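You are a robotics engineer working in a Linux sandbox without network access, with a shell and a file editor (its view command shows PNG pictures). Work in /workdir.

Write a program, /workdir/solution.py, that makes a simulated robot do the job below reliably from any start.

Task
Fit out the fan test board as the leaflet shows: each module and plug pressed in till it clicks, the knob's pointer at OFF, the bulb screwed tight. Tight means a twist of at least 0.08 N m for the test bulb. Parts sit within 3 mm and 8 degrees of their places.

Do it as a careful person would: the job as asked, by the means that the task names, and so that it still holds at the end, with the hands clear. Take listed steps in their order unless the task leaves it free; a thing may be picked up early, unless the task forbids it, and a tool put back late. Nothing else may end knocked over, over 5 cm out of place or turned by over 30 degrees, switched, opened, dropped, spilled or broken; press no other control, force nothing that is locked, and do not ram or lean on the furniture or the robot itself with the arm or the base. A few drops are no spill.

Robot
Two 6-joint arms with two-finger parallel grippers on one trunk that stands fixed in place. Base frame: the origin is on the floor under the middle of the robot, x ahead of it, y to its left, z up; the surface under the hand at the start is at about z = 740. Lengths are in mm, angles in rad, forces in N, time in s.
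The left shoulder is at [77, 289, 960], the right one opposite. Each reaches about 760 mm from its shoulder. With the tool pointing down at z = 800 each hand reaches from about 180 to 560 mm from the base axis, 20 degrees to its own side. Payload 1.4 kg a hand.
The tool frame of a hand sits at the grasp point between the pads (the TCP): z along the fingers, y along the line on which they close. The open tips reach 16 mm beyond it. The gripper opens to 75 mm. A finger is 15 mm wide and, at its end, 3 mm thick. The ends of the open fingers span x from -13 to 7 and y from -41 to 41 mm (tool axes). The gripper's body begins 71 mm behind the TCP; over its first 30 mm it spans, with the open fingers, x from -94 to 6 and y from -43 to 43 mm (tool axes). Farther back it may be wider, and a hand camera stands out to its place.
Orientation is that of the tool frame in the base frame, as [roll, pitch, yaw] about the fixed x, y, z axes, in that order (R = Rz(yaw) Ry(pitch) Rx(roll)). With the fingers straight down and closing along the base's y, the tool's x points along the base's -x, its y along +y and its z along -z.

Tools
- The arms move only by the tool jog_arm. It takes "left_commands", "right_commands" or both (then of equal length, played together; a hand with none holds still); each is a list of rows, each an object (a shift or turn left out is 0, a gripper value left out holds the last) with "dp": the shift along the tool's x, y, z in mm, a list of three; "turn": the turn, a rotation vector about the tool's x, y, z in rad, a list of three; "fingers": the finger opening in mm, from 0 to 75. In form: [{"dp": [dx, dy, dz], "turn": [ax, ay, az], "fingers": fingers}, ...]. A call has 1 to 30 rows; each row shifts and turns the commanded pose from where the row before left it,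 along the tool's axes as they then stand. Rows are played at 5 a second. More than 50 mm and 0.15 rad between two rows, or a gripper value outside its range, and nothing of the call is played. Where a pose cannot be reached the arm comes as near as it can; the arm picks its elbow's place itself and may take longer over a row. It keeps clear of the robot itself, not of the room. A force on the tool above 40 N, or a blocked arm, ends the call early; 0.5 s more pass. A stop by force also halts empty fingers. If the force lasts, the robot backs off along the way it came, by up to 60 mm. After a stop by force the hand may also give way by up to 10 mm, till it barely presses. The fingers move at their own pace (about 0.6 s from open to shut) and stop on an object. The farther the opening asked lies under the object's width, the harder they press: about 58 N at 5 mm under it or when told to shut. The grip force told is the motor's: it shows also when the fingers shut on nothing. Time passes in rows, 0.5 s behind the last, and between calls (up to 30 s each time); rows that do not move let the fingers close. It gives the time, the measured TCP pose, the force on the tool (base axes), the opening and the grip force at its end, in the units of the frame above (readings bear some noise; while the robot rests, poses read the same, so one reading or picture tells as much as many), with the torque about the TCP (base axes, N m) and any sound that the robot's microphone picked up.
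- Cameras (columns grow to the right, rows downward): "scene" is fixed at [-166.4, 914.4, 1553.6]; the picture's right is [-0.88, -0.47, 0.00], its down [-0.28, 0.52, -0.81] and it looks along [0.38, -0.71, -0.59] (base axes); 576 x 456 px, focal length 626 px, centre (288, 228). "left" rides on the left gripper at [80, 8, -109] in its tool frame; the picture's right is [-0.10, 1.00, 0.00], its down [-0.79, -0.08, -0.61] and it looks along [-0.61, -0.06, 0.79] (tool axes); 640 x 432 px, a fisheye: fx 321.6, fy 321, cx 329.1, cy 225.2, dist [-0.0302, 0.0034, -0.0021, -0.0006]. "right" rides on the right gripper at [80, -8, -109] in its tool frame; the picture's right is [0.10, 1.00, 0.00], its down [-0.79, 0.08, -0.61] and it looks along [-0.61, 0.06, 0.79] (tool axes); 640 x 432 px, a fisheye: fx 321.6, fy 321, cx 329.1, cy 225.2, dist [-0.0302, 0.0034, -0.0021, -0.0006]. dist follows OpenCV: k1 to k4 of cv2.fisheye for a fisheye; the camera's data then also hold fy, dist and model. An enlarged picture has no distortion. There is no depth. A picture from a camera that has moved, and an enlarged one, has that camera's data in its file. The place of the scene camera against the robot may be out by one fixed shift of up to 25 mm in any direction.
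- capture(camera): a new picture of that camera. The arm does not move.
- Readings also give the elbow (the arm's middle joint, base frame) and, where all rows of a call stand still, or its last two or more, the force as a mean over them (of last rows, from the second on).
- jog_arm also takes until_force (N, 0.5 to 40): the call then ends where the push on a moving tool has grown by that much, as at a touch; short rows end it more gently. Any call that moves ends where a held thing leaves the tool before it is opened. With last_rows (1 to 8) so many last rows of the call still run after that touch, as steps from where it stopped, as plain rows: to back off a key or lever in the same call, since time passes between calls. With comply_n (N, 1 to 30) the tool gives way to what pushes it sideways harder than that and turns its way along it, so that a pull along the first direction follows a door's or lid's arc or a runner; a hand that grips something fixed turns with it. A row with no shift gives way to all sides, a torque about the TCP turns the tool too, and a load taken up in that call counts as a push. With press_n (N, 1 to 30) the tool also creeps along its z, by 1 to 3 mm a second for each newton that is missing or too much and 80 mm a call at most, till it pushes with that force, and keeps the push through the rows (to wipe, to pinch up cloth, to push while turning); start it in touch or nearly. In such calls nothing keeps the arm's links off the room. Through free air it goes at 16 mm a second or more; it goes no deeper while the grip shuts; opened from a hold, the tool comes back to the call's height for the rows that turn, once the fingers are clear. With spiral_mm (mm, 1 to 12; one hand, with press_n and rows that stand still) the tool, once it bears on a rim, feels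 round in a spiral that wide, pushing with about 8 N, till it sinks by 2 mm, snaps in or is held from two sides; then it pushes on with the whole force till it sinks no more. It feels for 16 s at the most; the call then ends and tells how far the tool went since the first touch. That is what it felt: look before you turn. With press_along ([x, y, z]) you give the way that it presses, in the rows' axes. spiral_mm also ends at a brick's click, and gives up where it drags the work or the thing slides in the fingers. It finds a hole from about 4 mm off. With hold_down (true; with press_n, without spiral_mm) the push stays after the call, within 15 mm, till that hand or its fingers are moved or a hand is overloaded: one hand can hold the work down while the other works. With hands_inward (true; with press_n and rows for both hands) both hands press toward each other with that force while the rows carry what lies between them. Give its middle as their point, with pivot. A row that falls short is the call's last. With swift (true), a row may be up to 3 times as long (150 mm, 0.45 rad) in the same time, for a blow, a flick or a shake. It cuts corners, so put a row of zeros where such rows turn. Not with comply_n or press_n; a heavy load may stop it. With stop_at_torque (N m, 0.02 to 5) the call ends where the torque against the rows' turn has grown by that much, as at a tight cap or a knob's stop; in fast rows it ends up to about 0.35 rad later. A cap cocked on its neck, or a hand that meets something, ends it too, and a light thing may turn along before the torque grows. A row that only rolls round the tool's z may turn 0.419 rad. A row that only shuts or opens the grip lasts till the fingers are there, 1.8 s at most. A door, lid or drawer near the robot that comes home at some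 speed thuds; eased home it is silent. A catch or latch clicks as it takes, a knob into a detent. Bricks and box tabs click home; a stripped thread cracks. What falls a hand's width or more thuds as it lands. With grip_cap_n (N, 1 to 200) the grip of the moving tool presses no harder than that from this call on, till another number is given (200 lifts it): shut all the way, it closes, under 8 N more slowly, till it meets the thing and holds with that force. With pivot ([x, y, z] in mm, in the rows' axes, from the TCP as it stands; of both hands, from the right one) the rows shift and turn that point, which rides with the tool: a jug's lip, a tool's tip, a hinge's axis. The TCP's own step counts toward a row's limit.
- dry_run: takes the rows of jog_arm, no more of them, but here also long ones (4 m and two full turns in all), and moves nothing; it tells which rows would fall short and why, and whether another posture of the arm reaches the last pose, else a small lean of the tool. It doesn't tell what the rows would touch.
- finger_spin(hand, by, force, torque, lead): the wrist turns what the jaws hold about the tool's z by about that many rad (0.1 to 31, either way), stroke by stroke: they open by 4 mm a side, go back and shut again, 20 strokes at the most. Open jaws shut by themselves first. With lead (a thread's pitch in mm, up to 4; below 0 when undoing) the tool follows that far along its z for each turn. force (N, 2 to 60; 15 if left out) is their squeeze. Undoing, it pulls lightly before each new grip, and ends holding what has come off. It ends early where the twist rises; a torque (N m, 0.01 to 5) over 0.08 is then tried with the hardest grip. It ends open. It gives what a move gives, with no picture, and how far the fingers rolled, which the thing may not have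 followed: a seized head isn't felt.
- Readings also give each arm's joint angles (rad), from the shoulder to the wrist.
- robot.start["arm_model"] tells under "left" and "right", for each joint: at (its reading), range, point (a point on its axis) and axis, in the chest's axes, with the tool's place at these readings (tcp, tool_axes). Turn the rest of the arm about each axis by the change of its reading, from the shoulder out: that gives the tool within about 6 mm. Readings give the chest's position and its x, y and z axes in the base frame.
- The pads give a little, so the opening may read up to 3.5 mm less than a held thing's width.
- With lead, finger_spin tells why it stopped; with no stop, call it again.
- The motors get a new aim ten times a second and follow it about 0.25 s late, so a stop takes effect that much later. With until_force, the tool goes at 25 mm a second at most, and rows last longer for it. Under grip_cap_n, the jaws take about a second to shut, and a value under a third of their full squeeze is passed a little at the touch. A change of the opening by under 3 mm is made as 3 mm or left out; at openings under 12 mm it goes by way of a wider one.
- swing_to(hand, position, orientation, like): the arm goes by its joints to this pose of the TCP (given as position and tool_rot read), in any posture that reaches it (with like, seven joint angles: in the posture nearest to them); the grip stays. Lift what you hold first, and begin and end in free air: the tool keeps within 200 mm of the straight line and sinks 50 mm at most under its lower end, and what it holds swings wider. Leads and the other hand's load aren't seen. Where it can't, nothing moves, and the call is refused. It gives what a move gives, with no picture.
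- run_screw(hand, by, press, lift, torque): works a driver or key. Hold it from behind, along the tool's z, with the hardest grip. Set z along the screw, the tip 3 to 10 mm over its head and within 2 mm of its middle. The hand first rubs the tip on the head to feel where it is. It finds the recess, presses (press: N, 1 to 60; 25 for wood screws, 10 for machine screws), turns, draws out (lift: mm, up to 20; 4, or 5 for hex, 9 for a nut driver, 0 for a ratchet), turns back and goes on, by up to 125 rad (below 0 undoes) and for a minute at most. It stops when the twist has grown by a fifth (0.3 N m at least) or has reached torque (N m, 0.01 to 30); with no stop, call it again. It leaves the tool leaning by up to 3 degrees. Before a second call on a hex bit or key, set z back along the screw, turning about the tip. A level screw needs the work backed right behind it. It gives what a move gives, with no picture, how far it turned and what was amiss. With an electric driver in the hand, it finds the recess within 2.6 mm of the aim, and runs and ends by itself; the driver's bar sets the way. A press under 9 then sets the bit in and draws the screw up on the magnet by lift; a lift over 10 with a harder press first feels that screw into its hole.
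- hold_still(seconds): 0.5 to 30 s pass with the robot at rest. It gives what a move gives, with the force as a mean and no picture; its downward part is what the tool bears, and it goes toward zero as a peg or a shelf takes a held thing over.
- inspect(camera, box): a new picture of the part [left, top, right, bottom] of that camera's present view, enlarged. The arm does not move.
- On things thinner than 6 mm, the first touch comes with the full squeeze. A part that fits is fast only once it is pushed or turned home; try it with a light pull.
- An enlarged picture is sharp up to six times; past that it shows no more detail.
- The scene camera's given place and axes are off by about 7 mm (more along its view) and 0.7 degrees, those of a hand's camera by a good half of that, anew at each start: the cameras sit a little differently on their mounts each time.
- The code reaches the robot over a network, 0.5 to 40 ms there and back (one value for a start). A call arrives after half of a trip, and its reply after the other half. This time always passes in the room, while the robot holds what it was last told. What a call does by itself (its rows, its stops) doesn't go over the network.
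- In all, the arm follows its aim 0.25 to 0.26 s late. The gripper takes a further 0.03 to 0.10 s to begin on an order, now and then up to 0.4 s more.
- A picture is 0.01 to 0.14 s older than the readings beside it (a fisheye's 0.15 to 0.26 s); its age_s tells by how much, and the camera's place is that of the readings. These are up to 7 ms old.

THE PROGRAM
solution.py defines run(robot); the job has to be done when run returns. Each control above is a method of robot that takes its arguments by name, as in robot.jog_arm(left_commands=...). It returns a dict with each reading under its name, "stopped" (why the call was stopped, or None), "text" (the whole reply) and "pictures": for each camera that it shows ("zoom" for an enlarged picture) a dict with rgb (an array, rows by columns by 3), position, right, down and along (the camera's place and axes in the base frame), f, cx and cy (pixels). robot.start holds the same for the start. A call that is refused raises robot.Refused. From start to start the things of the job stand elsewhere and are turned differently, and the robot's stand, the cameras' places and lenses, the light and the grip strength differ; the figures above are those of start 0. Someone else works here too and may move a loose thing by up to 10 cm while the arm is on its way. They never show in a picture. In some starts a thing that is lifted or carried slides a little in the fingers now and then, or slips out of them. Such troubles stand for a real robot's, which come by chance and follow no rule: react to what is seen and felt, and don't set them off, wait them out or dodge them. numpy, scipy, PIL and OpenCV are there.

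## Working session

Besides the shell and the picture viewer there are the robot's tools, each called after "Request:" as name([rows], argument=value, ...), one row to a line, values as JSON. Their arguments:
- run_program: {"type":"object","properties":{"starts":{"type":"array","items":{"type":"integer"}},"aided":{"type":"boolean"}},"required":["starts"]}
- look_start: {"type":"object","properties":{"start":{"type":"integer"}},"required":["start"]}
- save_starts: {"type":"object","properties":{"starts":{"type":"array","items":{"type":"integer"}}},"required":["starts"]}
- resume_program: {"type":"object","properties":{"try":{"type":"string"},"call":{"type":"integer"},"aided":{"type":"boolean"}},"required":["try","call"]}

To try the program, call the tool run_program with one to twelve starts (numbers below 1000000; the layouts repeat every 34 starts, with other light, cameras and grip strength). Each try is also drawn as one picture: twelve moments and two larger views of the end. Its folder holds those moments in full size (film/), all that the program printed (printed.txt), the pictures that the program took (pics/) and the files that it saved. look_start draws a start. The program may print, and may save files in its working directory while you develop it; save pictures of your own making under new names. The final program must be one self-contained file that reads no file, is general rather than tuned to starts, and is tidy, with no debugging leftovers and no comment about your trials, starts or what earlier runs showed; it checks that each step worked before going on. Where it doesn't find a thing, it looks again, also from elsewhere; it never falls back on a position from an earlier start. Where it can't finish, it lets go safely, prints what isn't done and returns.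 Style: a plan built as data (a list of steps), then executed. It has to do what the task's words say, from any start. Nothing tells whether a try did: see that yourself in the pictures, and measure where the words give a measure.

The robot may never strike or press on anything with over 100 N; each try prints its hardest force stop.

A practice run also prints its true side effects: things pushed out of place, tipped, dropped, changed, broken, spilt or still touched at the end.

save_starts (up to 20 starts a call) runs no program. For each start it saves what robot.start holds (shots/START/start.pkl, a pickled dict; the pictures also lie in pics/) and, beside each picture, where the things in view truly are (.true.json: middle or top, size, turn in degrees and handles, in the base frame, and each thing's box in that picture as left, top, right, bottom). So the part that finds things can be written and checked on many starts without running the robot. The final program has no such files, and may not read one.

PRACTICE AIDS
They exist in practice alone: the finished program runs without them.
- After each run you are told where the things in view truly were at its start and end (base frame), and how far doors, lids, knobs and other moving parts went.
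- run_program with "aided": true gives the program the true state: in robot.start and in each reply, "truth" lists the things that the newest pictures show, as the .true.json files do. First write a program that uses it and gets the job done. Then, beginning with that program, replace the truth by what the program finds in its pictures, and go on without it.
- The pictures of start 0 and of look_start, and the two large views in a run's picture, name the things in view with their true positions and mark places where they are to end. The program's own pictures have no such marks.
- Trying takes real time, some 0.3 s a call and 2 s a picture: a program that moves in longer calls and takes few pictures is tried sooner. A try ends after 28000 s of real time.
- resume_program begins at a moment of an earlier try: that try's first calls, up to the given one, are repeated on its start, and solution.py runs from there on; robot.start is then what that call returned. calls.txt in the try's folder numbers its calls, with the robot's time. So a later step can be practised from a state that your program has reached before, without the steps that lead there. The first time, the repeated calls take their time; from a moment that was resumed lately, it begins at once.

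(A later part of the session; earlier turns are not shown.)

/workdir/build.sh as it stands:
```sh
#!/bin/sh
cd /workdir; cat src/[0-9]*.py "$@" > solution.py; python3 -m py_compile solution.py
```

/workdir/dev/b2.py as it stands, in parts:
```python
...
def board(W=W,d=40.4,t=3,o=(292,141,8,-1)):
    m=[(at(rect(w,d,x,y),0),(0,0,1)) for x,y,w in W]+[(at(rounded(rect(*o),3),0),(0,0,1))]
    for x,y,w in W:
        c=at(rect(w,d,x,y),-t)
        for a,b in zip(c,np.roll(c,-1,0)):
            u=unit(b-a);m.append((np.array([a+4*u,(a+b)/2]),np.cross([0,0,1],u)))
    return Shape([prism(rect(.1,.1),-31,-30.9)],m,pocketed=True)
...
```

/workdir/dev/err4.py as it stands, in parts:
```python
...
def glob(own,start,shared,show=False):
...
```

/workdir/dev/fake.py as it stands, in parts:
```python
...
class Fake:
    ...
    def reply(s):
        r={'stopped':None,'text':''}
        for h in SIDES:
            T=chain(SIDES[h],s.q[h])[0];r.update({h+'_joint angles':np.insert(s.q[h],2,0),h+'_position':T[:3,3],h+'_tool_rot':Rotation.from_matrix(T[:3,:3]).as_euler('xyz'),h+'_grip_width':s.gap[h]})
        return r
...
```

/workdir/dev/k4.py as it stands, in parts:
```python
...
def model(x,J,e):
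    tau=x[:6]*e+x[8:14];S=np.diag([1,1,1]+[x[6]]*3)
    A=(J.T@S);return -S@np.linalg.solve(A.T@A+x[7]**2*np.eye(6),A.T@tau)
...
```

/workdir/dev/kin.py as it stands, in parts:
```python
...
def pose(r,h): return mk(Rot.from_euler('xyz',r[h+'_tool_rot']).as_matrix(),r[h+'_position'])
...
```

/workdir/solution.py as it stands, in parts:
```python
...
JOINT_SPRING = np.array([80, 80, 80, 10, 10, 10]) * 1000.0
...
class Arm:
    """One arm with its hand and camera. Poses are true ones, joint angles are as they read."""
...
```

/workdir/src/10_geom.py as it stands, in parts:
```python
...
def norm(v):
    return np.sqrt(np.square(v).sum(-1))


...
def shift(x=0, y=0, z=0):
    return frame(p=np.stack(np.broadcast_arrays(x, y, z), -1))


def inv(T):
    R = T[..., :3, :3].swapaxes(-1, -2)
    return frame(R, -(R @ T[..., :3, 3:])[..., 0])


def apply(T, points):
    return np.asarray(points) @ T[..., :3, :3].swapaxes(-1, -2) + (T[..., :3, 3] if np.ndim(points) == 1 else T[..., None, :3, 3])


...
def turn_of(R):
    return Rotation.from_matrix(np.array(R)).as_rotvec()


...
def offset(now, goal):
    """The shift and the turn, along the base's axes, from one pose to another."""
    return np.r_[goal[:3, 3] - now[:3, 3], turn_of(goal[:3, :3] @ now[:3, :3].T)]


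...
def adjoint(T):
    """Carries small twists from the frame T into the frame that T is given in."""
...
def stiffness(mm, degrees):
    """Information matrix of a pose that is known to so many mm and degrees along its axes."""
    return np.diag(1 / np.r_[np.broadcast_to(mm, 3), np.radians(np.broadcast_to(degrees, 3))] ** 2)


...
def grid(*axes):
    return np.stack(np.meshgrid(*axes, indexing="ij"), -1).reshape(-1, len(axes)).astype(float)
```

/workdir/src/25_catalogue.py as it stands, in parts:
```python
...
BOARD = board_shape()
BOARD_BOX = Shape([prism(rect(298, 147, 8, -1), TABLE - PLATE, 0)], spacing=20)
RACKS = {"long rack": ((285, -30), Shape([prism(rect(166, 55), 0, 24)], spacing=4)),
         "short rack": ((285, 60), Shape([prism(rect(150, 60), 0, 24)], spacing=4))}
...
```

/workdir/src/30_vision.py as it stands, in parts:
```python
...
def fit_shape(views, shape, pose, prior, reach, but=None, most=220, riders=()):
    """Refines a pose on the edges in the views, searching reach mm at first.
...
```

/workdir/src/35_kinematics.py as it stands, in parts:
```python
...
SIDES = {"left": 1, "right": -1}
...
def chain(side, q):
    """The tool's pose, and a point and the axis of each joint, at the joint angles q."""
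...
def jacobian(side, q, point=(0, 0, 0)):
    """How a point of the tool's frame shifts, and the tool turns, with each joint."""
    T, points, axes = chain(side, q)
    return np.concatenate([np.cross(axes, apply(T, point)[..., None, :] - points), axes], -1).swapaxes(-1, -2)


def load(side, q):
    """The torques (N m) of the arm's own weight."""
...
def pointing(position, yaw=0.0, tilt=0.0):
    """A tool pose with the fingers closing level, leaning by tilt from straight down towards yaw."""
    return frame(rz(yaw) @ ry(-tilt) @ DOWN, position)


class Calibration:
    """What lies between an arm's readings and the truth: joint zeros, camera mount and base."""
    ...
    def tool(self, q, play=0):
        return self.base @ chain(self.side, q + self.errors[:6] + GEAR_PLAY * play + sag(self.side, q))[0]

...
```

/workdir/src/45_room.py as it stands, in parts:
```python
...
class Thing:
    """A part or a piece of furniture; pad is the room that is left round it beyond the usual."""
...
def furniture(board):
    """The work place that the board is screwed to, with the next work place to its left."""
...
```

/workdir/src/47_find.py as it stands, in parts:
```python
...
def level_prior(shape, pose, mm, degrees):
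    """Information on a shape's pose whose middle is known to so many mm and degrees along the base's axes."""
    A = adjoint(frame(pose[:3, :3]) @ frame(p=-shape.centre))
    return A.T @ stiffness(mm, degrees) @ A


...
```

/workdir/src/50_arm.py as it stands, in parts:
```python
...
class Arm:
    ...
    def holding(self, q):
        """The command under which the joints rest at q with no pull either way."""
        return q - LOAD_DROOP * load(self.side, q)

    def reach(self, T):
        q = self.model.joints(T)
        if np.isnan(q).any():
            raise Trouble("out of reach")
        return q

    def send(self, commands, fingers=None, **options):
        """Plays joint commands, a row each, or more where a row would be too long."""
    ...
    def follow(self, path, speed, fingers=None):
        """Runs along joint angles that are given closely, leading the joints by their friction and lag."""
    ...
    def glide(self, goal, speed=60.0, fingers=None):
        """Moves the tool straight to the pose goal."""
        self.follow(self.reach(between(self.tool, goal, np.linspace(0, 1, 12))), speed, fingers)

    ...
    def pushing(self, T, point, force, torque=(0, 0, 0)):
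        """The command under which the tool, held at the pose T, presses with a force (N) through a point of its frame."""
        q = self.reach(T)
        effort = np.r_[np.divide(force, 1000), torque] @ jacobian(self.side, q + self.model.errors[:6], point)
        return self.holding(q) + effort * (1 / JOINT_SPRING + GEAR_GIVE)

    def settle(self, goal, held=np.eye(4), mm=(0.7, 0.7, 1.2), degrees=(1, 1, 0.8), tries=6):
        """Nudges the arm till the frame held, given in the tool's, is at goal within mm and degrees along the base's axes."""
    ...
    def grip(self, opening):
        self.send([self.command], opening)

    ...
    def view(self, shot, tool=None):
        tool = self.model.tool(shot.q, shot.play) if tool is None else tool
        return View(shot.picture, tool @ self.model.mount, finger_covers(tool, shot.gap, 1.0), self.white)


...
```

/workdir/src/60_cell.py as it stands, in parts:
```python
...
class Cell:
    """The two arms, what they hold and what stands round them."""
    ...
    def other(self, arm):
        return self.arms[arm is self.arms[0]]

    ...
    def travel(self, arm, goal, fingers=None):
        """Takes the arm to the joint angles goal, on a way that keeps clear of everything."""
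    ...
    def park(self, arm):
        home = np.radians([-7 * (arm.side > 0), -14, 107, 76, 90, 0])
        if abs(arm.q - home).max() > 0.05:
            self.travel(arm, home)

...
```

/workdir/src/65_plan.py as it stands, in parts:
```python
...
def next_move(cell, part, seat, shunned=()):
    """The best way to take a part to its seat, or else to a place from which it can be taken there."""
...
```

View /workdir/start0/pics/000_scene.png

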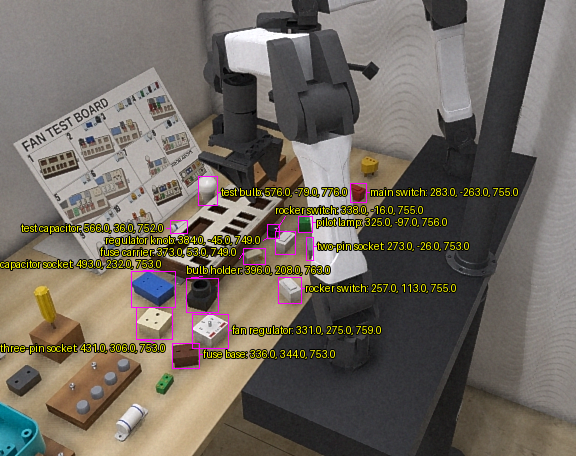

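```bash
cd /workdir && cat > dev/t_log.py <<'EOF'


import pickle,time,os
np.set_printoptions(precision=2,suppress=True,linewidth=170)
LOG={'shots':[],'calls':[],'notes':[]}
def show6(T): return np.r_[T[:3,3],np.degrees(turn_of(T[:3,:3]))]
def deg6(x): return np.r_[x[:3],np.degrees(x[3:])]
_shoot=Arm.shoot;_note=Arm.note;TAG=['']
def shoot(arm,pts):
    s=_shoot(arm,pts);LOG['shots'].append(dict(hand=s.hand,q=s.q,play=s.play,gap=s.gap,tag=TAG[0],f=s.picture['f'],cx=s.picture['cx'],cy=s.picture['cy']));return s
def note(arm,reply,commands=()):
    _note(arm,reply,commands)
    LOG['calls'].append(dict(hand=arm.hand,tag=TAG[0],cmd=np.array(commands),q=arm.q,play=arm.play,reply={k:v for k,v in reply.items() if k not in('pictures','truth')}))
Arm.shoot=shoot;Arm.note=note
def cached(robot):
    import glob
    for f in glob.glob('/workdir/tmp/found*.pkl'):
        k=f.split('found')[1][:-4]
        if os.getcwd().endswith('start'+k): break
    b,R,F,E,A=pickle.load(open(f,'rb'));c=Cell(robot);c.board=b
    for a in c.arms:a.model=Calibration(a.side,E[a.hand])
    c.fixed=furniture(b)+[Thing(n,p,RACKS[n][1]) for n,p in R];c.parts=[Thing(n,p) for n,p in F];LOG['errors']=E;LOG['board']=b
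    return c
def run(robot):
    try: main(robot)
    finally:
        pickle.dump(LOG,open('log.pkl','wb'));print('cpu',time.process_time())
EOF
cat > dev/t_x1.py <<'EOF'


def look(cell,arm,points,fitted=None):
    shot=arm.shoot(points);tool=arm.tool
    def make(tool):
        v=arm.view(shot,tool)
        if arm in cell.loads:
            part,held=cell.loads[arm];part.pose=tool@held
        v.covers+=[(t.shape,t.pose,.4) for t in cell.parts]+[(BOARD_BOX,cell.board,-3.5)]
        return v
    v=make(tool)
    if fitted is not None:
        A=adjoint(inv(tool)@cell.board)
        f=fit_shape([v],BOARD,cell.board,A.T@stiffness(1.5,.3)@A,3,most=900,riders=fitted)
        new=cell.board@inv(f.pose)@tool
        print('   reg score %.2f'%f.score,deg6(offset(tool,new)));tool=new;v=make(tool)
    return v,tool
def inhand(cell,arm,v,tool,reach=4):
    part,held=cell.loads[arm];A=adjoint(held)
    f=fit_shape([v],part.shape,part.pose,A.T@stiffness((3,1,3),(1,4,1))@A,reach,but=part.pose)
    new=inv(tool)@f.pose;print('   inhand %.2f shown %.2f'%(f.score,f.shown),deg6(offset(held,new)))
    cell.loads[arm]=part,new;return inv(arm.tool)@f.pose
def state(arm,held,goal,s):
    r=arm.reply;print('  ',s,deg6(offset(goal,arm.tool@held)),'F',r[arm.hand+'_wrist_force'],'gap',arm.gap,r[arm.hand+'_finger_force'],{k:v for k,v in r.items() if 'sound' in k or 'hear' in k})
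def main(robot):
    cell=cached(robot);fitted=[]
    for a in cell.arms[::-1]: cell.park(a)
    for n,step in enumerate(PLAN[:4]):
        seat=Seat(cell.board@shift(step.x,step.y,step.z),step.depth)
        part=[p for p in cell.parts if p.kind==step.kind and p not in fitted][0]
        m=next_move(cell,part,seat);arm=m.arm;print(step.kind,arm.hand,m.cost,m.seated,m.width)
        if not m.seated: continue
        cell.park(cell.other(arm));TAG[0]='hover'
        cell.travel(arm,arm.reach(shift(z=45)@part.pose@m.grip),min(75,m.width+12))
        v,_=look(cell,arm,part.middle+grid([-50,50],[-50,50],[0]))
        f=fit_shape([v],part.shape,part.pose,level_prior(part.shape,part.pose,(5,5,1),(.7,.7,5)),6,but=part.pose)
        print('   found %.2f'%f.score,deg6(offset(part.pose,f.pose)));part.pose=f.pose
        goal=part.pose@m.grip;TAG[0]='down'
        arm.glide(shift(z=12)@goal);state(arm,np.eye(4),goal,'near');arm.settle(shift(z=12)@goal,mm=(1,1,3),degrees=(2,2,2));state(arm,np.eye(4),goal,'settled')
        arm.glide(goal,30);state(arm,np.eye(4),goal,'down');arm.settle(goal,mm=(1.5,1.5,.8),degrees=(2,2,2));state(arm,np.eye(4),goal,'settled')
        TAG[0]='close';arm.grip(max(0,m.width-12));state(arm,np.eye(4),goal,'closed')
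        if n==0: print(arm.reply['text']);print(list(arm.reply))
        cell.loads[arm]=part,inv(arm.tool)@part.pose;TAG[0]='lift'
        arm.glide(shift(z=45)@arm.tool);state(arm,np.eye(4),goal,'lifted')
        v,T=look(cell,arm,apply(arm.tool@cell.loads[arm][1],part.shape.corners)+0);held=inhand(cell,arm,v,T)
        TAG[0]='carry';cell.travel(arm,arm.reach(shift(z=seat.depth+22)@m.goal@inv(held)));state(arm,held,m.goal,'over')
        for h in (8,2.5,2.5):
            TAG[0]='aim';v,T=look(cell,arm,apply(m.goal,grid([-65,65],[-65,65],[16,50])),fitted);held=inhand(cell,arm,v,T,2.5);state(arm,held,m.goal,'seen')
            g=shift(z=seat.depth+h)@m.goal
            if norm(offset(arm.tool@held,g)[:3])>4: arm.glide(g@inv(held),30);state(arm,held,m.goal,'glided')
            arm.settle(g,held,mm=(.4,.4,1),degrees=(.8,.8,.6));state(arm,held,m.goal,'settled')
        TAG[0]='enter';arm.glide(shift(z=seat.depth-5)@m.goal@inv(held),15);state(arm,held,m.goal,'entered')
        if offset(m.goal,arm.tool@held)[2]<seat.depth-2.5:
            arm.glide(shift(z=1)@m.goal@inv(held),20);state(arm,held,m.goal,'sunk');TAG[0]='press'
            for F in (3,6,10,14,18,22,26):
                arm.send([arm.pushing(m.goal@inv(held),held[:3,3],[0,0,-F])]*2);state(arm,held,m.goal,'F%d'%F)
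                extra=[l for l in arm.reply['text'].split('\n') if 'lick' in l or 'ound' in l]
                if extra: print(extra)
            arm.send(np.linspace(arm.command,arm.holding(arm.reach(m.goal@inv(held))),4)[1:]);state(arm,held,m.goal,'relaxed')
        TAG[0]='check';v,T=look(cell,arm,apply(m.goal,grid([-65,65],[-65,65],[16,50])),fitted);held=inhand(cell,arm,v,T,3);state(arm,held,m.goal,'seen')
        TAG[0]='open';arm.grip(m.width+7);state(arm,held,m.goal,'open');del cell.loads[arm];part.pose=m.goal;fitted.append(part)
        arm.glide(shift(z=45)@arm.tool)
    cell.park(arm)
EOF
./build.sh dev/t_log.py dev/t_x1.py
```

```text
(no output)
```

Request:
run_program(starts=[0])

```text
start 0: the program ran to its end; ended at 157 s after 109 calls; force stops 0; side effects: none; picture: runs/012_start0/film.png
truly, at the start (base frame, mm): bulb holder middle [396.0, 208.0, 763.0], turned 97.0 degrees; capacitor socket middle [493.0, 232.0, 753.0], turned -9.0 degrees; two-pin socket middle [273.0, -26.0, 753.0], turned 34.0 degrees; three-pin socket middle [431.0, 306.0, 753.0], turned -176.0 degrees; main switch middle [283.0, -263.0, 755.0], turned 77.0 degrees; fuse base middle [336.0, 344.0, 753.0], turned 127.0 degrees; pilot lamp middle [325.0, -97.0, 756.0], turned 121.0 degrees; rocker switch middle [257.0, 113.0, 755.0], turned -120.0 degrees; rocker switch middle [338.0, -16.0, 755.0], turned -3.0 degrees; rocker switch middle [488.0, -434.0, 755.0], turned -154.0 degrees; fan regulator middle [331.0, 275.0, 759.0], turned 83.0 degrees; test bulb middle [576.0, -79.0, 776.0], turned 157.0 degrees; fuse carrier middle [373.0, 53.0, 749.0], turned 16.0 degrees; regulator knob middle [384.0, -45.0, 749.0], turned 88.0 degrees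; test capacitor middle [566.0, 36.0, 752.0], turned -28.0 degrees; test capacitor middle [416.0, -320.0, 766.0], turned 1.0 degrees
truly, at the end (base frame, mm): bulb holder middle [508.0, 132.0, 796.0], turned 90.0 degrees; capacitor socket middle [512.0, 52.0, 786.0], turned -90.0 degrees; two-pin socket middle [511.0, -24.0, 778.0], turned -90.0 degrees; three-pin socket middle [431.0, 306.0, 753.0], turned -176.0 degrees; main switch middle [283.0, -263.0, 755.0], turned 77.0 degrees; fuse base middle [336.0, 344.0, 753.0], turned 127.0 degrees; pilot lamp middle [325.0, -97.0, 756.0], turned 121.0 degrees; rocker switch middle [257.0, 113.0, 755.0], turned -120.0 degrees; rocker switch middle [338.0, -16.0, 755.0], turned -3.0 degrees; rocker switch middle [488.0, -434.0, 755.0], turned -154.0 degrees; fan regulator middle [331.0, 275.0, 759.0], turned 83.0 degrees; test bulb middle [576.0, -79.0, 776.0], turned 157.0 degrees; fuse carrier middle [373.0, 53.0, 749.0], turned 16.0 degrees; regulator knob middle [384.0, -45.0, 749.0], turned 88.0 degrees; test capacitor middle [566.0, 36.0, 752.0], turned -28.0 degrees; test capacitor middle [416.0, -320.0, 766.0], turned 1.0 degrees
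0.1, -1.1, -0.6] gap 30.4 57.6 {}
   lifted [ 0.66  1.9  45.32  0.25  0.2   0.12] F [1.7, 2.5, -0.3] gap 30.4 57.7 {}
   inhand 0.81 shown 0.77 [-0.55 -0.62  0.16  0.63  0.05  0.13]
   over [ 0.03  2.22 39.04 -0.05 -0.2   0.25] F [1.0, 0.7, -0.7] gap 30.4 58.2 {}
   reg score 0.71 [-0.03 -0.73 -0.35 -0.13  0.06 -0.06]
   inhand 0.77 shown 0.80 [-0.   -0.07  0.07  0.2   0.13 -0.07]
   seen [-0.02  1.34 38.62 -0.4  -0.    0.21] F [1.0, 0.7, -0.7] gap 30.4 58.2 {}
   glided [-4.07 -1.14 18.2  -0.72  0.7   0.19] F [0.6, 1.0, -1.7] gap 30.4 58.1 {}
   settled [-0.01 -0.36 23.61 -0.54 -0.39 -0.2 ] F [-1.7, -0.8, -1.0] gap 30.4 58.1 {}
   reg score 0.74 [ 0.59 -0.2   0.23  0.01 -0.12 -0.05]
   inhand 0.71 shown 0.80 [ 0.02 -0.06 -0.06  0.09 -0.01  0.07]
   seen [ 0.68  0.2  24.25 -0.46 -0.59 -0.29] F [-1.7, -0.8, -1.0] gap 30.4 58.1 {}
   glided [-0.33  2.13 20.94  0.05 -0.12  0.22] F [-1.1, -0.6, -0.7] gap 30.4 58.0 {}
   settled [ 0.01  0.4  18.39 -0.25  0.04  0.07] F [-1.0, -1.0, -1.4] gap 30.4 57.8 {}
   reg score 0.75 [ 0.91 -1.81 -0.6  -0.03 -0.05 -0.13]
   inhand 0.72 shown 0.80 [ 0.14  0.13 -0.2  -0.22 -0.03  0.05]
   seen [ 0.1  -1.12 17.72 -0.07  0.08  0.01] F [-1.0, -1.0, -1.4] gap 30.4 57.8 {}
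   settled [ 0.08  0.01 18.19  0.22  0.13 -0.01] F [3.5, 1.7, 0.1] gap 30.4 58.6 {}
   entered [ 0.23 -0.26 13.33  0.21  0.02 -0.02] F [-0.6, 0.3, -0.6] gap 30.4 57.8 {}
   sunk [ 0.55 -1.07  1.54  0.11 -0.17 -0.07] F [-3.3, -1.2, 0.2] gap 30.4 57.9 {}
   F3 [ 0.33 -1.22  0.93  0.07 -0.1  -0.07] F [0.4, -0.1, 2.7] gap 30.4 58.3 {}
   F6 [ 0.02 -1.42 -0.04  0.01 -0.01 -0.07] F [-4.2, -2.7, 3.0] gap 30.4 57.8 {}
   F10 [-0.74 -1.93 -2.31 -0.13  0.22 -0.08] F [-7.9, -5.1, 7.2] gap 30.4 57.9 {}
   F14 [-1.5  -2.4  -3.35 -0.24  0.41 -0.08] F [-4.3, -3.5, 10.8] gap 30.4 58.0 {}
   F18 [-1.71 -2.55 -4.06 -0.28  0.47 -0.08] F [0.9, -0.3, 16.2] gap 30.4 58.1 {}
   F22 [-1.83 -2.66 -5.93 -0.33  0.56 -0.08] F [-0.6, 0.3, 20.4] gap 30.4 57.8 {'heard': 'snap'}
   F26 [-2.94 -3.25 -6.96 -0.56  0.93 -0.08] F [-6.5, -4.7, 23.5] gap 30.4 58.3 {}
   relaxed [ 0.17 -1.25 -1.13 -0.11  0.19 -0.07] F [-3.2, -2.4, -1.0] gap 30.4 57.7 {}
   reg score 0.75 [ 0.69 -0.51  0.49  0.01 -0.03 -0.1 ]
   inhand 0.82 shown 0.62 [-0.25  0.    0.27 -0.05 -0.24  0.03]
   seen [ 0.25  0.08 -0.24 -0.02 -0.04 -0.05] F [-3.2, -2.4, -1.0] gap 30.4 57.7 {}
   open [ 0.27  0.09 -0.19 -0.01 -0.04 -0.05] F [-6.2, -4.0, -0.7] gap 38.5 0.0 {}
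three-pin socket left 3.923986384295105 False 48.0
cpu 6.730256252
```

```bash
cd /workdir; head -c 9000 runs/012_start0/printed.txt
```

```text
bulb holder left 0.4105872477218375 True 35.0
   found 0.75 [1.51 2.15 0.23 0.65 0.02 0.04]
   near [-0.9  -0.36 11.4  -0.38  0.2   0.14] F [-0.7, 0.0, -1.2] gap 46.9 0.1 {}
   settled [-0.9  -0.36 11.4  -0.38  0.2   0.14] F [-0.7, 0.0, -1.2] gap 46.9 0.1 {}
   down [ 0.09 -0.21  0.81 -0.32 -0.06  0.19] F [-1.2, 0.1, -0.4] gap 46.9 0.1 {}
   settled [-0.05 -0.07 -0.16 -0.22 -0.   -0.15] F [-0.2, 0.6, -2.0] gap 46.9 0.0 {}
   closed [-0.09 -0.06 -0.23 -0.22  0.01 -0.15] F [1.9, 0.6, 0.4] gap 33.9 57.7 {}
time_s: 18.0
left_position: [393.8, 209.6, 784.1]
left_tool_rot: [-3.119, 0.243, 2.983]
left_wrist_force: [1.9, 0.6, 0.4]
left_mean force: [0.88, 0.29, -0.04]
left_torque: [0.04, 0.0, 0.01]
left_grip_width: 33.9
left_finger_force: 57.7
left_joint angles: [0.253, 0.476, 0.0, 2.056, 0.365, 1.571, 0.093]
left_elbow: [196.7, 264.8, 1194.9]
right_position: [265.5, -299.8, 1020.7]
right_tool_rot: [-3.138, 0.196, -3.138]
right_wrist_force: [-0.2, 0.9, 0.0]
right_mean force: [0.04, 0.0, 0.23]
right_torque: [0.0, 0.06, -0.02]
right_grip_width: 74.9
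right_finger_force: 0.2
right_joint angles: [0.005, -0.25, 0.0, 1.864, 1.332, 1.574, 0.0]
right_elbow: [15.1, -299.9, 1215.9]
left joints allow a turn about the tool's z of: [2.269, -1.92]
chest position: [-0.1, -0.0, 960.1]
chest axes: [[1.0, 0.0, 0.0], [0.0, 1.0, 0.0], [0.0, 0.0, 1.0]]
['stopped', 'text', 'time_s', 'left_position', 'left_tool_rot', 'left_wrist_force', 'left_mean force', 'left_torque', 'left_grip_width', 'left_finger_force', 'left_joint angles', 'left_elbow', 'right_position', 'right_tool_rot', 'right_wrist_force', 'right_mean force', 'right_torque', 'right_grip_width', 'right_finger_force', 'right_joint angles', 'right_elbow', "left joints allow a turn about the tool's z of", 'chest position', 'chest axes', 'pictures']
   lifted [-0.47 -0.1  43.88 -0.18  0.15 -0.15] F [2.0, -1.1, 0.0] gap 33.9 57.7 {}
   inhand 0.80 shown 0.80 [-0.23 -0.33  0.01  0.15 -0.26 -0.09]
   over [ 0.46  1.84 37.95  0.14 -0.16  0.43] F [-0.4, 0.2, 0.1] gap 33.9 58.8 {}
   reg score 0.85 [-0.78 -0.03 -0.82  0.03  0.09 -0.06]
   inhand 0.70 shown 0.81 [-0.03 -0.    0.11  0.03  0.16  0.16]
   seen [-0.34  1.83 37.03  0.23  0.08  0.21] F [-0.4, 0.2, 0.1] gap 33.9 58.8 {}
   glided [-1.27  2.24 23.08  0.32  0.34  0.21] F [1.4, -0.1, -0.7] gap 33.9 57.6 {}
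   settled [ 0.23  0.26 24.19 -0.16  0.03 -0.01] F [1.6, -0.8, -0.6] gap 33.9 57.7 {}
   reg score 0.85 [-0.6  -0.04 -0.72  0.11  0.02 -0.07]
   inhand 0.69 shown 0.81 [ 0.1   0.01 -0.07  0.11  0.19  0.13]
   seen [ 0.37  0.35 24.34 -0.11  0.16 -0.17] F [1.6, -0.8, -0.6] gap 33.9 57.7 {}
   glided [-0.78  0.73 18.23 -0.13  0.12 -0.17] F [0.6, 0.9, -0.7] gap 33.9 57.0 {}
   settled [-0.75  0.13 18.03 -0.24  0.11 -0.03] F [1.8, -0.1, -0.9] gap 33.9 57.8 {}
   reg score 0.86 [-0.6  -0.57 -0.12 -0.04 -0.05  0.05]
   inhand 0.70 shown 0.81 [ 0.06 -0.05  0.02  0.11  0.06 -0.03]
   seen [-0.77 -0.55 18.61 -0.49  0.12  0.09] F [1.8, -0.1, -0.9] gap 33.9 57.8 {}
   settled [-0.19 -0.32 18.63 -0.4  -0.01  0.22] F [2.0, -1.2, -1.3] gap 33.9 57.8 {}
   entered [ 1.29 -0.87 15.93 -0.53 -0.34  0.22] F [-2.1, 0.5, 0.1] gap 33.9 58.4 {}
   reg score 0.87 [-0.8  -0.39 -0.46  0.07 -0.03 -0.  ]
   inhand 0.68 shown 0.82 [ 0.08  0.14 -0.11 -0.16  0.18  0.11]
   seen [ 1.   -0.44 15.67 -0.19 -0.19  0.11] F [-2.1, 0.5, 0.1] gap 33.9 58.4 {}
   open [ 0.99 -0.47 15.67 -0.19 -0.19  0.1 ] F [4.3, -1.5, 0.5] gap 42.0 0.1 {}
capacitor socket left 0.8682241953560035 True 44.0
   found 0.94 [ 1.67  0.04  0.05 -0.16 -0.74 -0.42]
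   near [-0.6  -1.23 11.75  0.01  0.12  0.02] F [-1.5, 0.3, -0.5] gap 56.0 0.0 {}
   settled [-0.1  -0.2  11.72  0.36 -0.02  0.03] F [2.7, -1.6, -0.7] gap 56.0 0.0 {}
   down [ 1.3  -1.56  0.81 -0.07 -0.35 -0.08] F [0.0, -0.6, 0.3] gap 56.0 0.1 {}
   settled [ 0.07 -0.09 -0.05  0.4  -0.05 -0.05] F [-1.7, -0.6, -0.3] gap 56.0 0.2 {}
   closed [-0.39 -0.   -0.35  0.41  0.02 -0.05] F [2.6, -0.6, -0.4] gap 42.7 57.9 {}
   lifted [-1.65  0.17 41.54  0.5   0.52 -0.05] F [2.0, 0.0, -1.4] gap 42.7 58.2 {}
   inhand 0.93 shown 0.80 [-0.2  -0.17  0.18  0.12 -0.1  -0.16]
   over [-2.73 -1.38 37.28  0.05  0.27 -0.34] F [-2.6, 0.9, -1.0] gap 42.7 58.1 {}
   reg score 0.80 [ 0.16  1.51 -0.61  0.14  0.14  0.08]
   inhand 0.89 shown 0.82 [-0.08  0.04  0.26 -0.04  0.02 -0.05]
   seen [-2.61  0.06 36.43  0.21  0.38 -0.2 ] F [-2.6, 0.9, -1.0] gap 42.7 58.1 {}
   glided [-1.85 -0.31 21.24  0.06  0.14 -0.2 ] F [-3.7, 2.8, -1.8] gap 42.7 57.9 {}
   settled [-1.68  0.79 21.85 -0.04 -0.22 -0.19] F [0.5, 0.0, -0.1] gap 42.7 58.1 {}
   reg score 0.80 [ 0.78  1.68  0.11  0.21 -0.02  0.11]
   inhand 0.92 shown 0.81 [ 0.01  0.04 -0.16 -0.07 -0.08 -0.05]
   seen [-0.93  1.06 22.73 -0.05 -0.43 -0.1 ] F [0.5, 0.0, -0.1] gap 42.7 58.1 {}
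   glided [ 0.15  0.5  18.28  0.12 -0.11 -0.1 ] F [-7.2, 3.4, -1.8] gap 42.7 58.1 {}
   settled [-1.22  0.79 17.5   0.09  0.07  0.05] F [7.1, -4.1, 0.6] gap 42.7 57.7 {}
   reg score 0.78 [ 1.54  0.91  0.91  0.1  -0.18  0.02]
   inhand 0.90 shown 0.81 [ 0.02 -0.02  0.05  0.    0.03 -0.02]
   seen [-0.38 -0.04 18.26  0.02 -0.08 -0.02] F [7.1, -4.1, 0.6] gap 42.7 57.7 {}
   settled [-0.38 -0.04 18.26  0.02 -0.08 -0.02] F [7.1, -4.1, 0.6] gap 42.7 57.7 {}
   entered [-0.07 -0.2  17.42 -0.02 -0.16 -0.02] F [2.1, -1.2, 2.0] gap 42.7 57.9 {}
   reg score 0.79 [ 0.06  1.71 -0.37  0.26  0.05  0.02]
   inhand 0.84 shown 0.82 [ 0.23  0.1  -0.37 -0.16  0.1   0.02]
   seen [-1.6   1.01 16.43  0.23 -0.09  0.  ] F [2.1, -1.2, 2.0] gap 42.7 57.9 {}
   open [-1.97  1.22 16.05  0.27 -0.02  0.01] F [2.4, -0.2, 0.6] gap 50.8 0.0 {}
two-pin socket right 0.8278715380940767 True 32.0
   found 0.83 [ 1.05 -1.41 -0.11 -0.87 -1.32 -0.14]
   near [ 0.71 -0.54 12.83  0.03  0.05 -0.28] F [-0.9, 0.2, -0.2] gap 44.1 0.1 {}
   settled [ 0.71 -0.54 12.83  0.03  0.05 -0.28] F [-0.9, 0.2, -0.2] gap 44.1 0.1 {}
   down [ 0.75 -0.92  0.92 -0.04  0.1  -0.28] F [-0.1, -1.5, -0.5] gap 44.1 0.1 {}
   settled [ 0.18  0.38  0.71  0.25  0.22 -0.03] F [0.0, 0.3, 0.1] gap 44.1 0.0 {}
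   closed [ 0.17  0.37  0.63  0.24  0.23 -0.03] F [-0.1, -1.1, -0.6] gap 30.4 57.6 {}
   lifted [ 0.66  1.9  45.32  0.25  0.2   0.12] F [1.7, 2.5, -0.3] gap 30.4 57.7 {}
   inhand 0.81 shown 0.77 [-0.55 -0.62  0.16  0.63  0.05  0.13]
   over [ 0.03  2.22 39.04 -0.05 -0.2   0.25] F [1.0, 0.7, -0.7] gap 30.4 58.2 {}
   reg score 0.71 [-0.03 -0.73 -0.35 -0.13  0.06 -0.06]
   inhand 0.77 shown 0.80 [-0.   -0.07  0.07  0.2   0.13 -0.07]
   seen [-0.02  1.34 38.62 -0.4  -0.    0.21] F [1.0, 0.7, -0.7] gap 30.4 58.2 {}
   glided [-4.07 -1.14 18.2  -0.72  0.7   0.19] F [0.6, 1.0, -1.7] gap 30.4 58.1 {}
   settled [-0.01 -0.36 23.61 -0.54 -0.39 -0.2 ] F [-1.7, -0.8, -1.0] gap 30.4 58.1 {}
   reg score 0.74 [ 0.59 -0.2   0.23  0.01 -0.12 -0.05]
   inhand 0.71 shown 0.80 [ 0.02 -0.06 -0.06  0.09 -0.01  0.07]
   seen [ 0.68  0.2  24.25 -0.46 -0.59 -0.29] F [-1.7, -0.8, -1.0] gap 30.4 58.1 {}
   glided [-0.33  2.13 20.94  0.05 -0.12  0.22] F [-1.1, -0.6, -0.7] gap 30.4 58.0 {}
   settled [ 0.01  0.4  18.39 -0.25  0.04  0.07] F [-1.0, -1.0, -1.4] gap 30.4 57.8 {}
   reg score 0.75 [ 0.91 -1.81 -0.6  -0.03 -0.05 -0.13]
   inhand 0.72 shown 0.80 [ 0.14  0.13 -0.2  -0.22 -0.03  0.05]
   seen [ 0.1  -1.12 17.72 -0.07  0.08  0.01] F [-1.0, -1.0, -1.4] gap 30.4 57.8 {}
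   settled [ 0.08  0.01 18.19  0.22  0.13 -0.01] F [3.5, 1.7, 0.1] gap 30.4 58.6 {}
   entered [ 0.23 -0.26 13.33  0.21  0.02 -0.02] F [-0.6, 0.3, -0.6] gap 30.4 57.8 {}
   sunk [ 0.55 -1.07  1.54  0.11 -0.17 -0.07] F [-3.3, -1.2, 0.2] gap 30.4 57.9 {}
   F3 [ 0.33 -1.22  0.93  0.07 -0.1  -0.07] F [0.4, -0.1, 2.7] gap 30.4 58.3 {}
   F6 [ 0.02 -1.42 -0.04  0.01 -0.01 -0.07] F [-4.2, -2.7, 3.0] gap 30.4 57.8 {}
   F10 [-0.74 -1.93 -2.31 -0.13  0.22 -0.08] F [-7.9, -5.1, 7.2] gap 30.4 57.9 {}
   F14 [-1.5  -2.4  -3.35 -0.24  0.41 -0.08] F [-4.3, -3.5, 10.8] gap 30.4 58.0 {}
   F18 [-1.71 -2.55 -4.06 -0.28  0.47 -0.08] F [0.9, -0.3, 16.2] gap 30.4 58.1 {}
   F22 [-1.83 -2.66 -5.93 -0.33  0.56 -0.08] F [-0.6, 0.3, 20.4] gap 30.4 57.8 {'heard': 'snap'}
   F26 [-2.94 -3.25 -6.96 -0.56  0.93 -0.08] F [-6.5, -4.7, 23.5] gap 30.4 58.3 {}
   relaxed [ 0.17 -1.25 -1.13 -0.11  0.19 -0.07] F [-3.2, -2.4, -1.0] gap 30.4 57.7 {}
   reg score 0.75 [ 0.69 -0.51  0.49  0.01 -0.03 -0.1 ]
   inhand 0.82 shown 0.62 [-0.25  0.    0.27 -0.05 -0.24  0.03]
   seen [ 0.25  0.08 -0.24 -0.02 -0.04 -0.05] F [-3.2, -2.4, -1.0] gap 30.4 57.7 {}
   open [ 0.27  0.09 -0.19 -0.01 -0.04 -0.05] F [-6.2, -4.0, -0.7] gap 38.5 0.0 {}
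three-pin socket left 3.923986384295105 False 48.0
cpu 6.730256252
```

View /workdir/runs/012_start0/film.png

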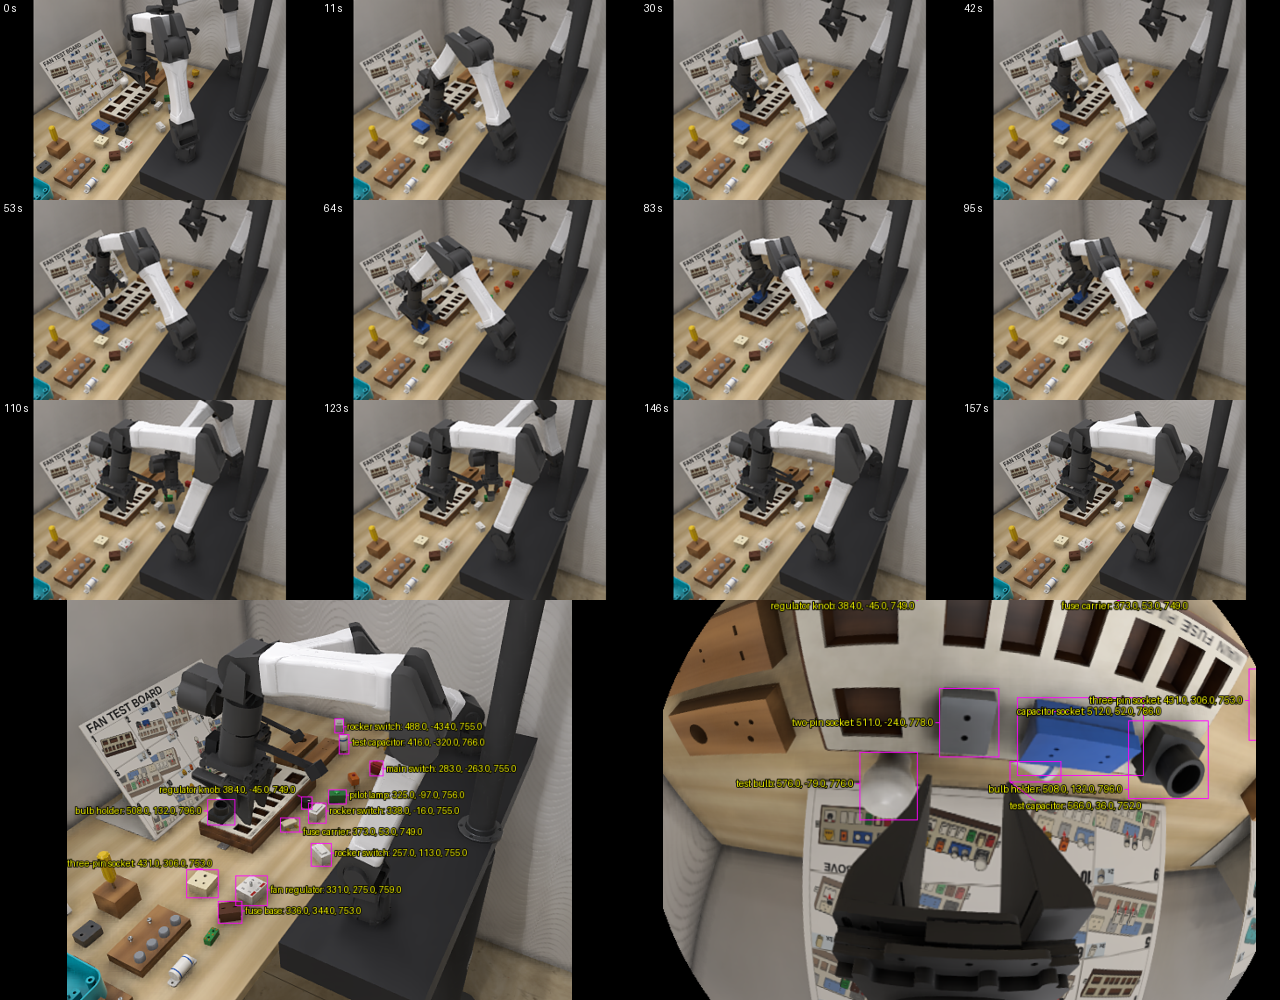

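```bash
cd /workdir
cat > dev/j1.py <<'EOF'
from dev.lib import *
L=pickle.load(open(sys.argv[1]+'/log.pkl','rb'));a,b=int(sys.argv[2]),int(sys.argv[3]);D=np.degrees
prev={}
for n,c in enumerate(L['calls']):
    h=c['hand'];r=c['reply'];q=c['q'];cmd=c['cmd']
    if a<=n<b and h in prev:
        F=np.r_[np.array(r.get(h+'_mean force',r[h+'_wrist_force']))/1000,r[h+'_torque']];tau=F@jacobian(SIDES[h],q)
        print(n,c['tag'],len(cmd),'moved',D(q-prev[h]),'lead',D(cmd[-2 if len(cmd)>1 else -1]-q),'rest',D(cmd[-1]-q),'tau/K',D(-tau/JOINT_SPRING))
        if n==a: print('q',D(q),'load',load(SIDES[h],q))
    prev[h]=q
EOF
python3 -m dev.j1 runs/012_start0 32 62
```

```text
32 hover 5 moved [ 0.08  2.63  3.26 -5.57 -0.   -0.01] lead [ 0.08  1.25  0.58 -1.17  0.21  0.89] rest [-0.02 -0.6  -0.25  0.14  0.03  0.18] tau/K [-0.09 -0.41 -0.27 -0.32  0.1  -0.15]
q [ 8.5  40.59 86.55 39.8  88.79 -0.97] load [-0.   10.91  5.24  0.31  0.01 -0.  ]
33 down 7 moved [-0.    2.62  3.34 -6.8  -0.21 -0.15] lead [-0.37  1.44  0.63 -1.35 -1.08 -1.  ] rest [-0.08 -0.43 -0.17 -0.04  0.08 -0.12] tau/K [ 0.01 -0.34 -0.48 -2.15  0.11  0.03]
34 down 4 moved [ 0.01 -0.01  0.02 -0.1   0.6  -0.09] lead [-0.01 -0.3  -0.19 -1.36  1.46 -1.02] rest [-0.01 -0.3  -0.19  0.01  0.04 -0.03] tau/K [-0.35  0.14  0.63  3.89  1.1  -0.4 ]
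35 down 6 moved [-0.08  1.21  0.69 -2.29 -0.64 -0.01] lead [-0.31  1.53  0.63 -1.01 -1.18 -0.46] rest [-0.   -0.31 -0.16  0.31  0.11 -0.02] tau/K [-0.19  0.14  0.12  0.5   0.58 -0.14]
36 down 4 moved [-0.01  0.1  -0.01  0.39  0.65 -0.08] lead [ 0.01  1.62 -0.16  1.21  1.42 -0.99] rest [ 0.01 -0.32 -0.16  0.01 -0.02  0.02] tau/K [-0.24 -0.3  -0.48 -2.27  0.65 -0.36]
37 close 1 moved [ 0.07 -0.03  0.08 -0.01  0.    0.07] lead [-0.07 -0.29 -0.25  0.02 -0.03 -0.05] rest [-0.07 -0.29 -0.25  0.02 -0.03 -0.05] tau/K [ 0.03  0.21  0.42  1.99 -0.21 -0.12]
38 lift 8 moved [ 0.11 -4.2  -3.47  8.02  0.    0.01] lead [-0.03 -2.4  -1.12  0.99 -0.14 -0.05] rest [-0.02 -0.68 -0.11 -0.17 -0.13 -0.02] tau/K [ 0.11 -0.21  0.24  2.65 -0.72  0.07]
39 carry 5 moved [-0.01 -2.6  -3.09  5.4   0.   -0.  ] lead [-0.   -1.87 -1.35  1.33 -0.01 -0.02] rest [ 0.01 -0.07 -0.34  0.22 -0.    0.  ] tau/K [-0.31 -0.2   0.13  1.93  0.93 -0.24]
40 carry 13 moved [ 32.8  -14.61  -4.72  21.59  -6.72 -22.46] lead [ 0.37 -1.73 -1.61  1.2  -1.14 -1.11] rest [-0.03 -0.11 -0.57  0.1   0.18 -0.13] tau/K [ 0.05 -0.26 -0.16  0.06 -0.02  0.07]
41 carry 10 moved [-13.47  39.34 -37.66   3.65  -7.29 -38.84] lead [-0.52  1.81 -1.77  1.07 -1.1  -0.91] rest [-0.08 -0.25 -0.74 -0.01  0.22  0.07] tau/K [-0.17 -0.58 -0.65 -3.73  0.52 -0.58]
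42 aim 7 moved [ 0.09 -0.2   3.58 -3.93 -0.02 -0.  ] lead [-0.29  1.8  -0.43 -0.46  0.2   0.45] rest [-0.04 -0.06 -1.31  0.74  0.15  0.06] tau/K [ 0.24 -1.03 -1.13 -6.02 -0.63 -0.72]
43 aim 4 moved [ 0.   -0.12  0.98 -0.33  0.62  0.32] lead [-0.   -2.7  -1.17 -0.97  1.4   0.94] rest [-0.   -0.56 -1.17  0.2  -0.05 -0.11] tau/K [ 0.47  0.83  1.61 11.87 -1.43  2.18]
44 aim 4 moved [ 0.01  0.01 -0.17  0.12 -0.01 -0.2 ] lead [-0.01 -0.38 -2.55  1.61 -1.62 -1.02] rest [-0.01 -0.38 -1.42  0.48 -0.28 -0.02] tau/K [ 0.25  0.24  0.73  6.02 -0.82  0.92]
45 aim 4 moved [ 0.   -1.42  0.97 -1.11 -0.39 -0.  ] lead [-0.   -1.8  -1.16 -0.46 -1.36  0.  ] rest [-0.    0.43 -1.16  0.61  0.11 -0.03] tau/K [ 0.16 -0.24 -0.08  0.51 -0.41  0.09]
46 aim 4 moved [-0.12  0.11 -0.1   0.03 -0.25  0.01] lead [-0.64  2.43 -1.9   1.59 -1.32 -1.09] rest [-0.09  0.21 -0.61  0.3   0.1  -0.08] tau/K [-0.57 -0.11 -0.13 -0.7   1.53 -0.22]
47 aim 4 moved [ 0.01  0.67 -0.2   0.37  0.34 -0.29] lead [-0.7   1.94 -1.9   1.4   1.39 -0.84] rest [-0.11 -0.44 -0.46 -0.03 -0.03  0.2 ] tau/K [-0.31 -1.24 -1.48 -8.41  0.55 -1.31]
48 aim 4 moved [ 0.11 -0.07  0.11 -0.1   0.    0.08] lead [-0.11 -0.3  -2.28  1.6   1.47  1.25] rest [-0.11 -0.3  -0.72  0.2   0.06  0.26] tau/K [ 0.07  0.01  0.07  0.65 -0.04  0.22]
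49 aim 6 moved [-0.01  1.4  -1.58  0.71 -0.11 -0.01] lead [-0.03  1.93 -2.08  1.56 -1.    0.67] rest [-0.01 -0.33 -0.49  0.12 -0.16  0.12] tau/K [ -0.17  -1.41  -1.79 -10.86   0.27  -1.66]
50 aim 4 moved [-0.   -0.17  0.28 -0.31 -0.41  0.41] lead [ 0.   -0.2  -0.47 -0.77 -1.27  0.92] rest [ 0.   -0.2  -0.47  0.15  0.15 -0.22] tau/K [ 0.04  0.3   0.97  8.26 -0.13  1.47]
51 aim 4 moved [ 0.03 -0.03  0.09 -0.01  0.4  -0.31] lead [-0.03 -2.55 -0.28 -0.88  1.42 -0.98] rest [-0.03 -0.47 -0.28 -0.03 -0.02 -0.02] tau/K [-0.15  0.45  0.84  6.17  0.67  0.85]
52 aim 4 moved [ 0. -0. -0.  0. -0.  0.] lead [-0.   -2.64 -0.19 -0.96  0.   -0.  ] rest [-0.   -0.51 -0.19 -0.09 -0.01 -0.04] tau/K [ 0.29  0.5   1.02  7.8  -0.71  1.55]
53 aim 4 moved [-0.   -0.09  0.08 -0.1  -0.01  0.01] lead [ 0.   -2.61 -0.27 -0.91  0.01 -0.01] rest [ 0.   -0.43 -0.27  0.   -0.01 -0.05] tau/K [ 0.32  0.93  1.66 11.98 -0.7   1.97]
54 aim 4 moved [ 0.04 -0.    0.    0.    0.    0.01] lead [-0.04 -2.67 -0.19 -0.97 -0.   -1.02] rest [-0.04 -0.46 -0.19 -0.06 -0.02 -0.05] tau/K [ 0.38  0.11  0.79  7.39 -1.    1.34]
55 aim 4 moved [-0.   -0.1   0.23 -0.01  0.02 -0.01] lead [ 0.   -2.61 -0.42 -0.99 -0.02 -1.03] rest [ 0.   -0.36 -0.42 -0.05 -0.04 -0.04] tau/K [-0.08  1.03  1.65 11.35  0.38  1.81]
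56 enter 7 moved [-0.09  0.14  0.19 -0.16 -0.1   0.03] lead [-0.12  2.3   1.06 -1.81 -0.46 -0.07] rest [-0.01  0.06  0.28 -0.9  -0.08  0.02] tau/K [-0.05  0.98  0.86  3.68  0.62  0.74]
57 open 1 moved [ 0.   -0.03  0.08 -0.02 -0.   -0.  ] lead [-0.01  0.09  0.19 -0.87 -0.07  0.02] rest [-0.01  0.09  0.19 -0.87 -0.07  0.02] tau/K [-0.03  0.61  0.67  3.54 -0.17  0.49]
58 open 9 moved [  0.04   0.47 -11.32  10.7    0.02  -0.04] lead [-0.13  1.79 -1.34  1.29 -0.06 -0.1 ] rest [-0.05 -0.56  0.24 -0.19 -0.04  0.04] tau/K [ 0.22  0.3   0.66  5.9  -0.66  1.02]
59 open 20 moved [-34.9  -77.3   71.54   1.11  14.87  62.42] lead [-0.66 -0.93  1.17  0.83  1.21  1.13] rest [-0.11  0.23  0.3  -0.6  -0.19  0.11] tau/K [ 0.1   0.03  0.16  0.41 -0.68  0.24]
60 hover 24 moved [ 50.56  38.31   4.89 -36.52 -17.58 -72.22] lead [ 0.42  1.36  0.64 -1.25 -0.91 -1.05] rest [ 0.   -0.23 -0.27 -0.14  0.2  -0.19] tau/K [ 0.14 -0.14 -0.26 -1.11 -0.57 -0.19]
61 down 7 moved [ 0.78  3.91  2.88 -7.43  1.91  0.83] lead [ 0.43  1.4   0.74 -1.19  1.02  0.68] rest [ 0.01 -0.2  -0.12 -0.08 -0.08 -0.18] tau/K [-0.21 -0.12 -0.17 -0.8   0.63 -0.21]
```

```bash
cd /workdir && cat > dev/t_x2.py <<'EOF'


D=np.degrees
def sync(arm):
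    T=chain(arm.side,arm.command)[0];t=arm.reply['time_s']
    r=arm.robot.swing_to(hand=arm.hand,position=T[:3,3].tolist(),orientation=Rotation.from_matrix(T[:3,:3]).as_euler('xyz').tolist(),like=np.insert(arm.command,2,0).tolist())
    q=arm.q;arm.note(r);print('sync',r['time_s']-t,D(arm.q-q),r['stopped'],r['text'][-200:] if r['text'].count('\n')>21 else '')
def sweeps(arm):
    q0=arm.q.copy();out=[]
    for s in (1,-1,1,-1):
        d=np.radians([2,-3,4,3,3,3])*s
        arm.send([*np.linspace(arm.command,q0+d,9)[1:],q0+d]);out.append(D(arm.command-arm.q))
    out=np.array(out);print(' mid',out.mean(0),'half',abs(out[::2]-out[1::2]).mean(0)/2,'q',D(q0).round(),'load',load(arm.side,q0)[1:3])
    arm.follow(np.linspace(arm.q,q0,5),60)
def main(robot):
    cell=cached(robot)
    for a in cell.arms[::-1]: cell.park(a)
    arm=cell.arms[0]
    far=arm.reach(pointing(apply(cell.board,[-24,35,110]),0,.45));near=arm.reach(pointing([330,200,900],0,0))
    for rep in range(2):
        for q in (near,far):
            cell.travel(arm,q,20);sweeps(arm)
        if rep==0: sync(arm)
    for j in (1,2):
        for rows in (1,2):
            for s in (1,-1):
                out=[]
                for A in np.arange(*((2.2,4.3) if j==1 else (1,2.9)),.3):
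                    q=arm.q;h=arm.holding(q);k=h.copy();k[j]+=np.radians(A*s)
                    arm.send([k]*rows+[h]);out.append('%.1f:%.2f'%(A,D(arm.q-q)[j]*s))
                    if abs(D(arm.q-q)[j])>.9: break
                print('j',j+1,'rows',rows,s,*out)
            arm.follow(np.linspace(arm.q,far,5),60)
    top=arm.model.tool(far)
    for speed in (15,30,60):
        for d in (6,15):
            arm.glide(top);arm.reluctance*=0;T=arm.tool;g=shift(z=-d)@T;q=arm.q;arm.glide(g,speed);print('glide',speed,d,deg6(offset(g,arm.tool)),D(arm.q-arm.reach(g)),D(arm.q-q))
    sweeps(arm)
EOF
./build.sh dev/t_log.py dev/t_x2.py
```

```text
(no output)
```

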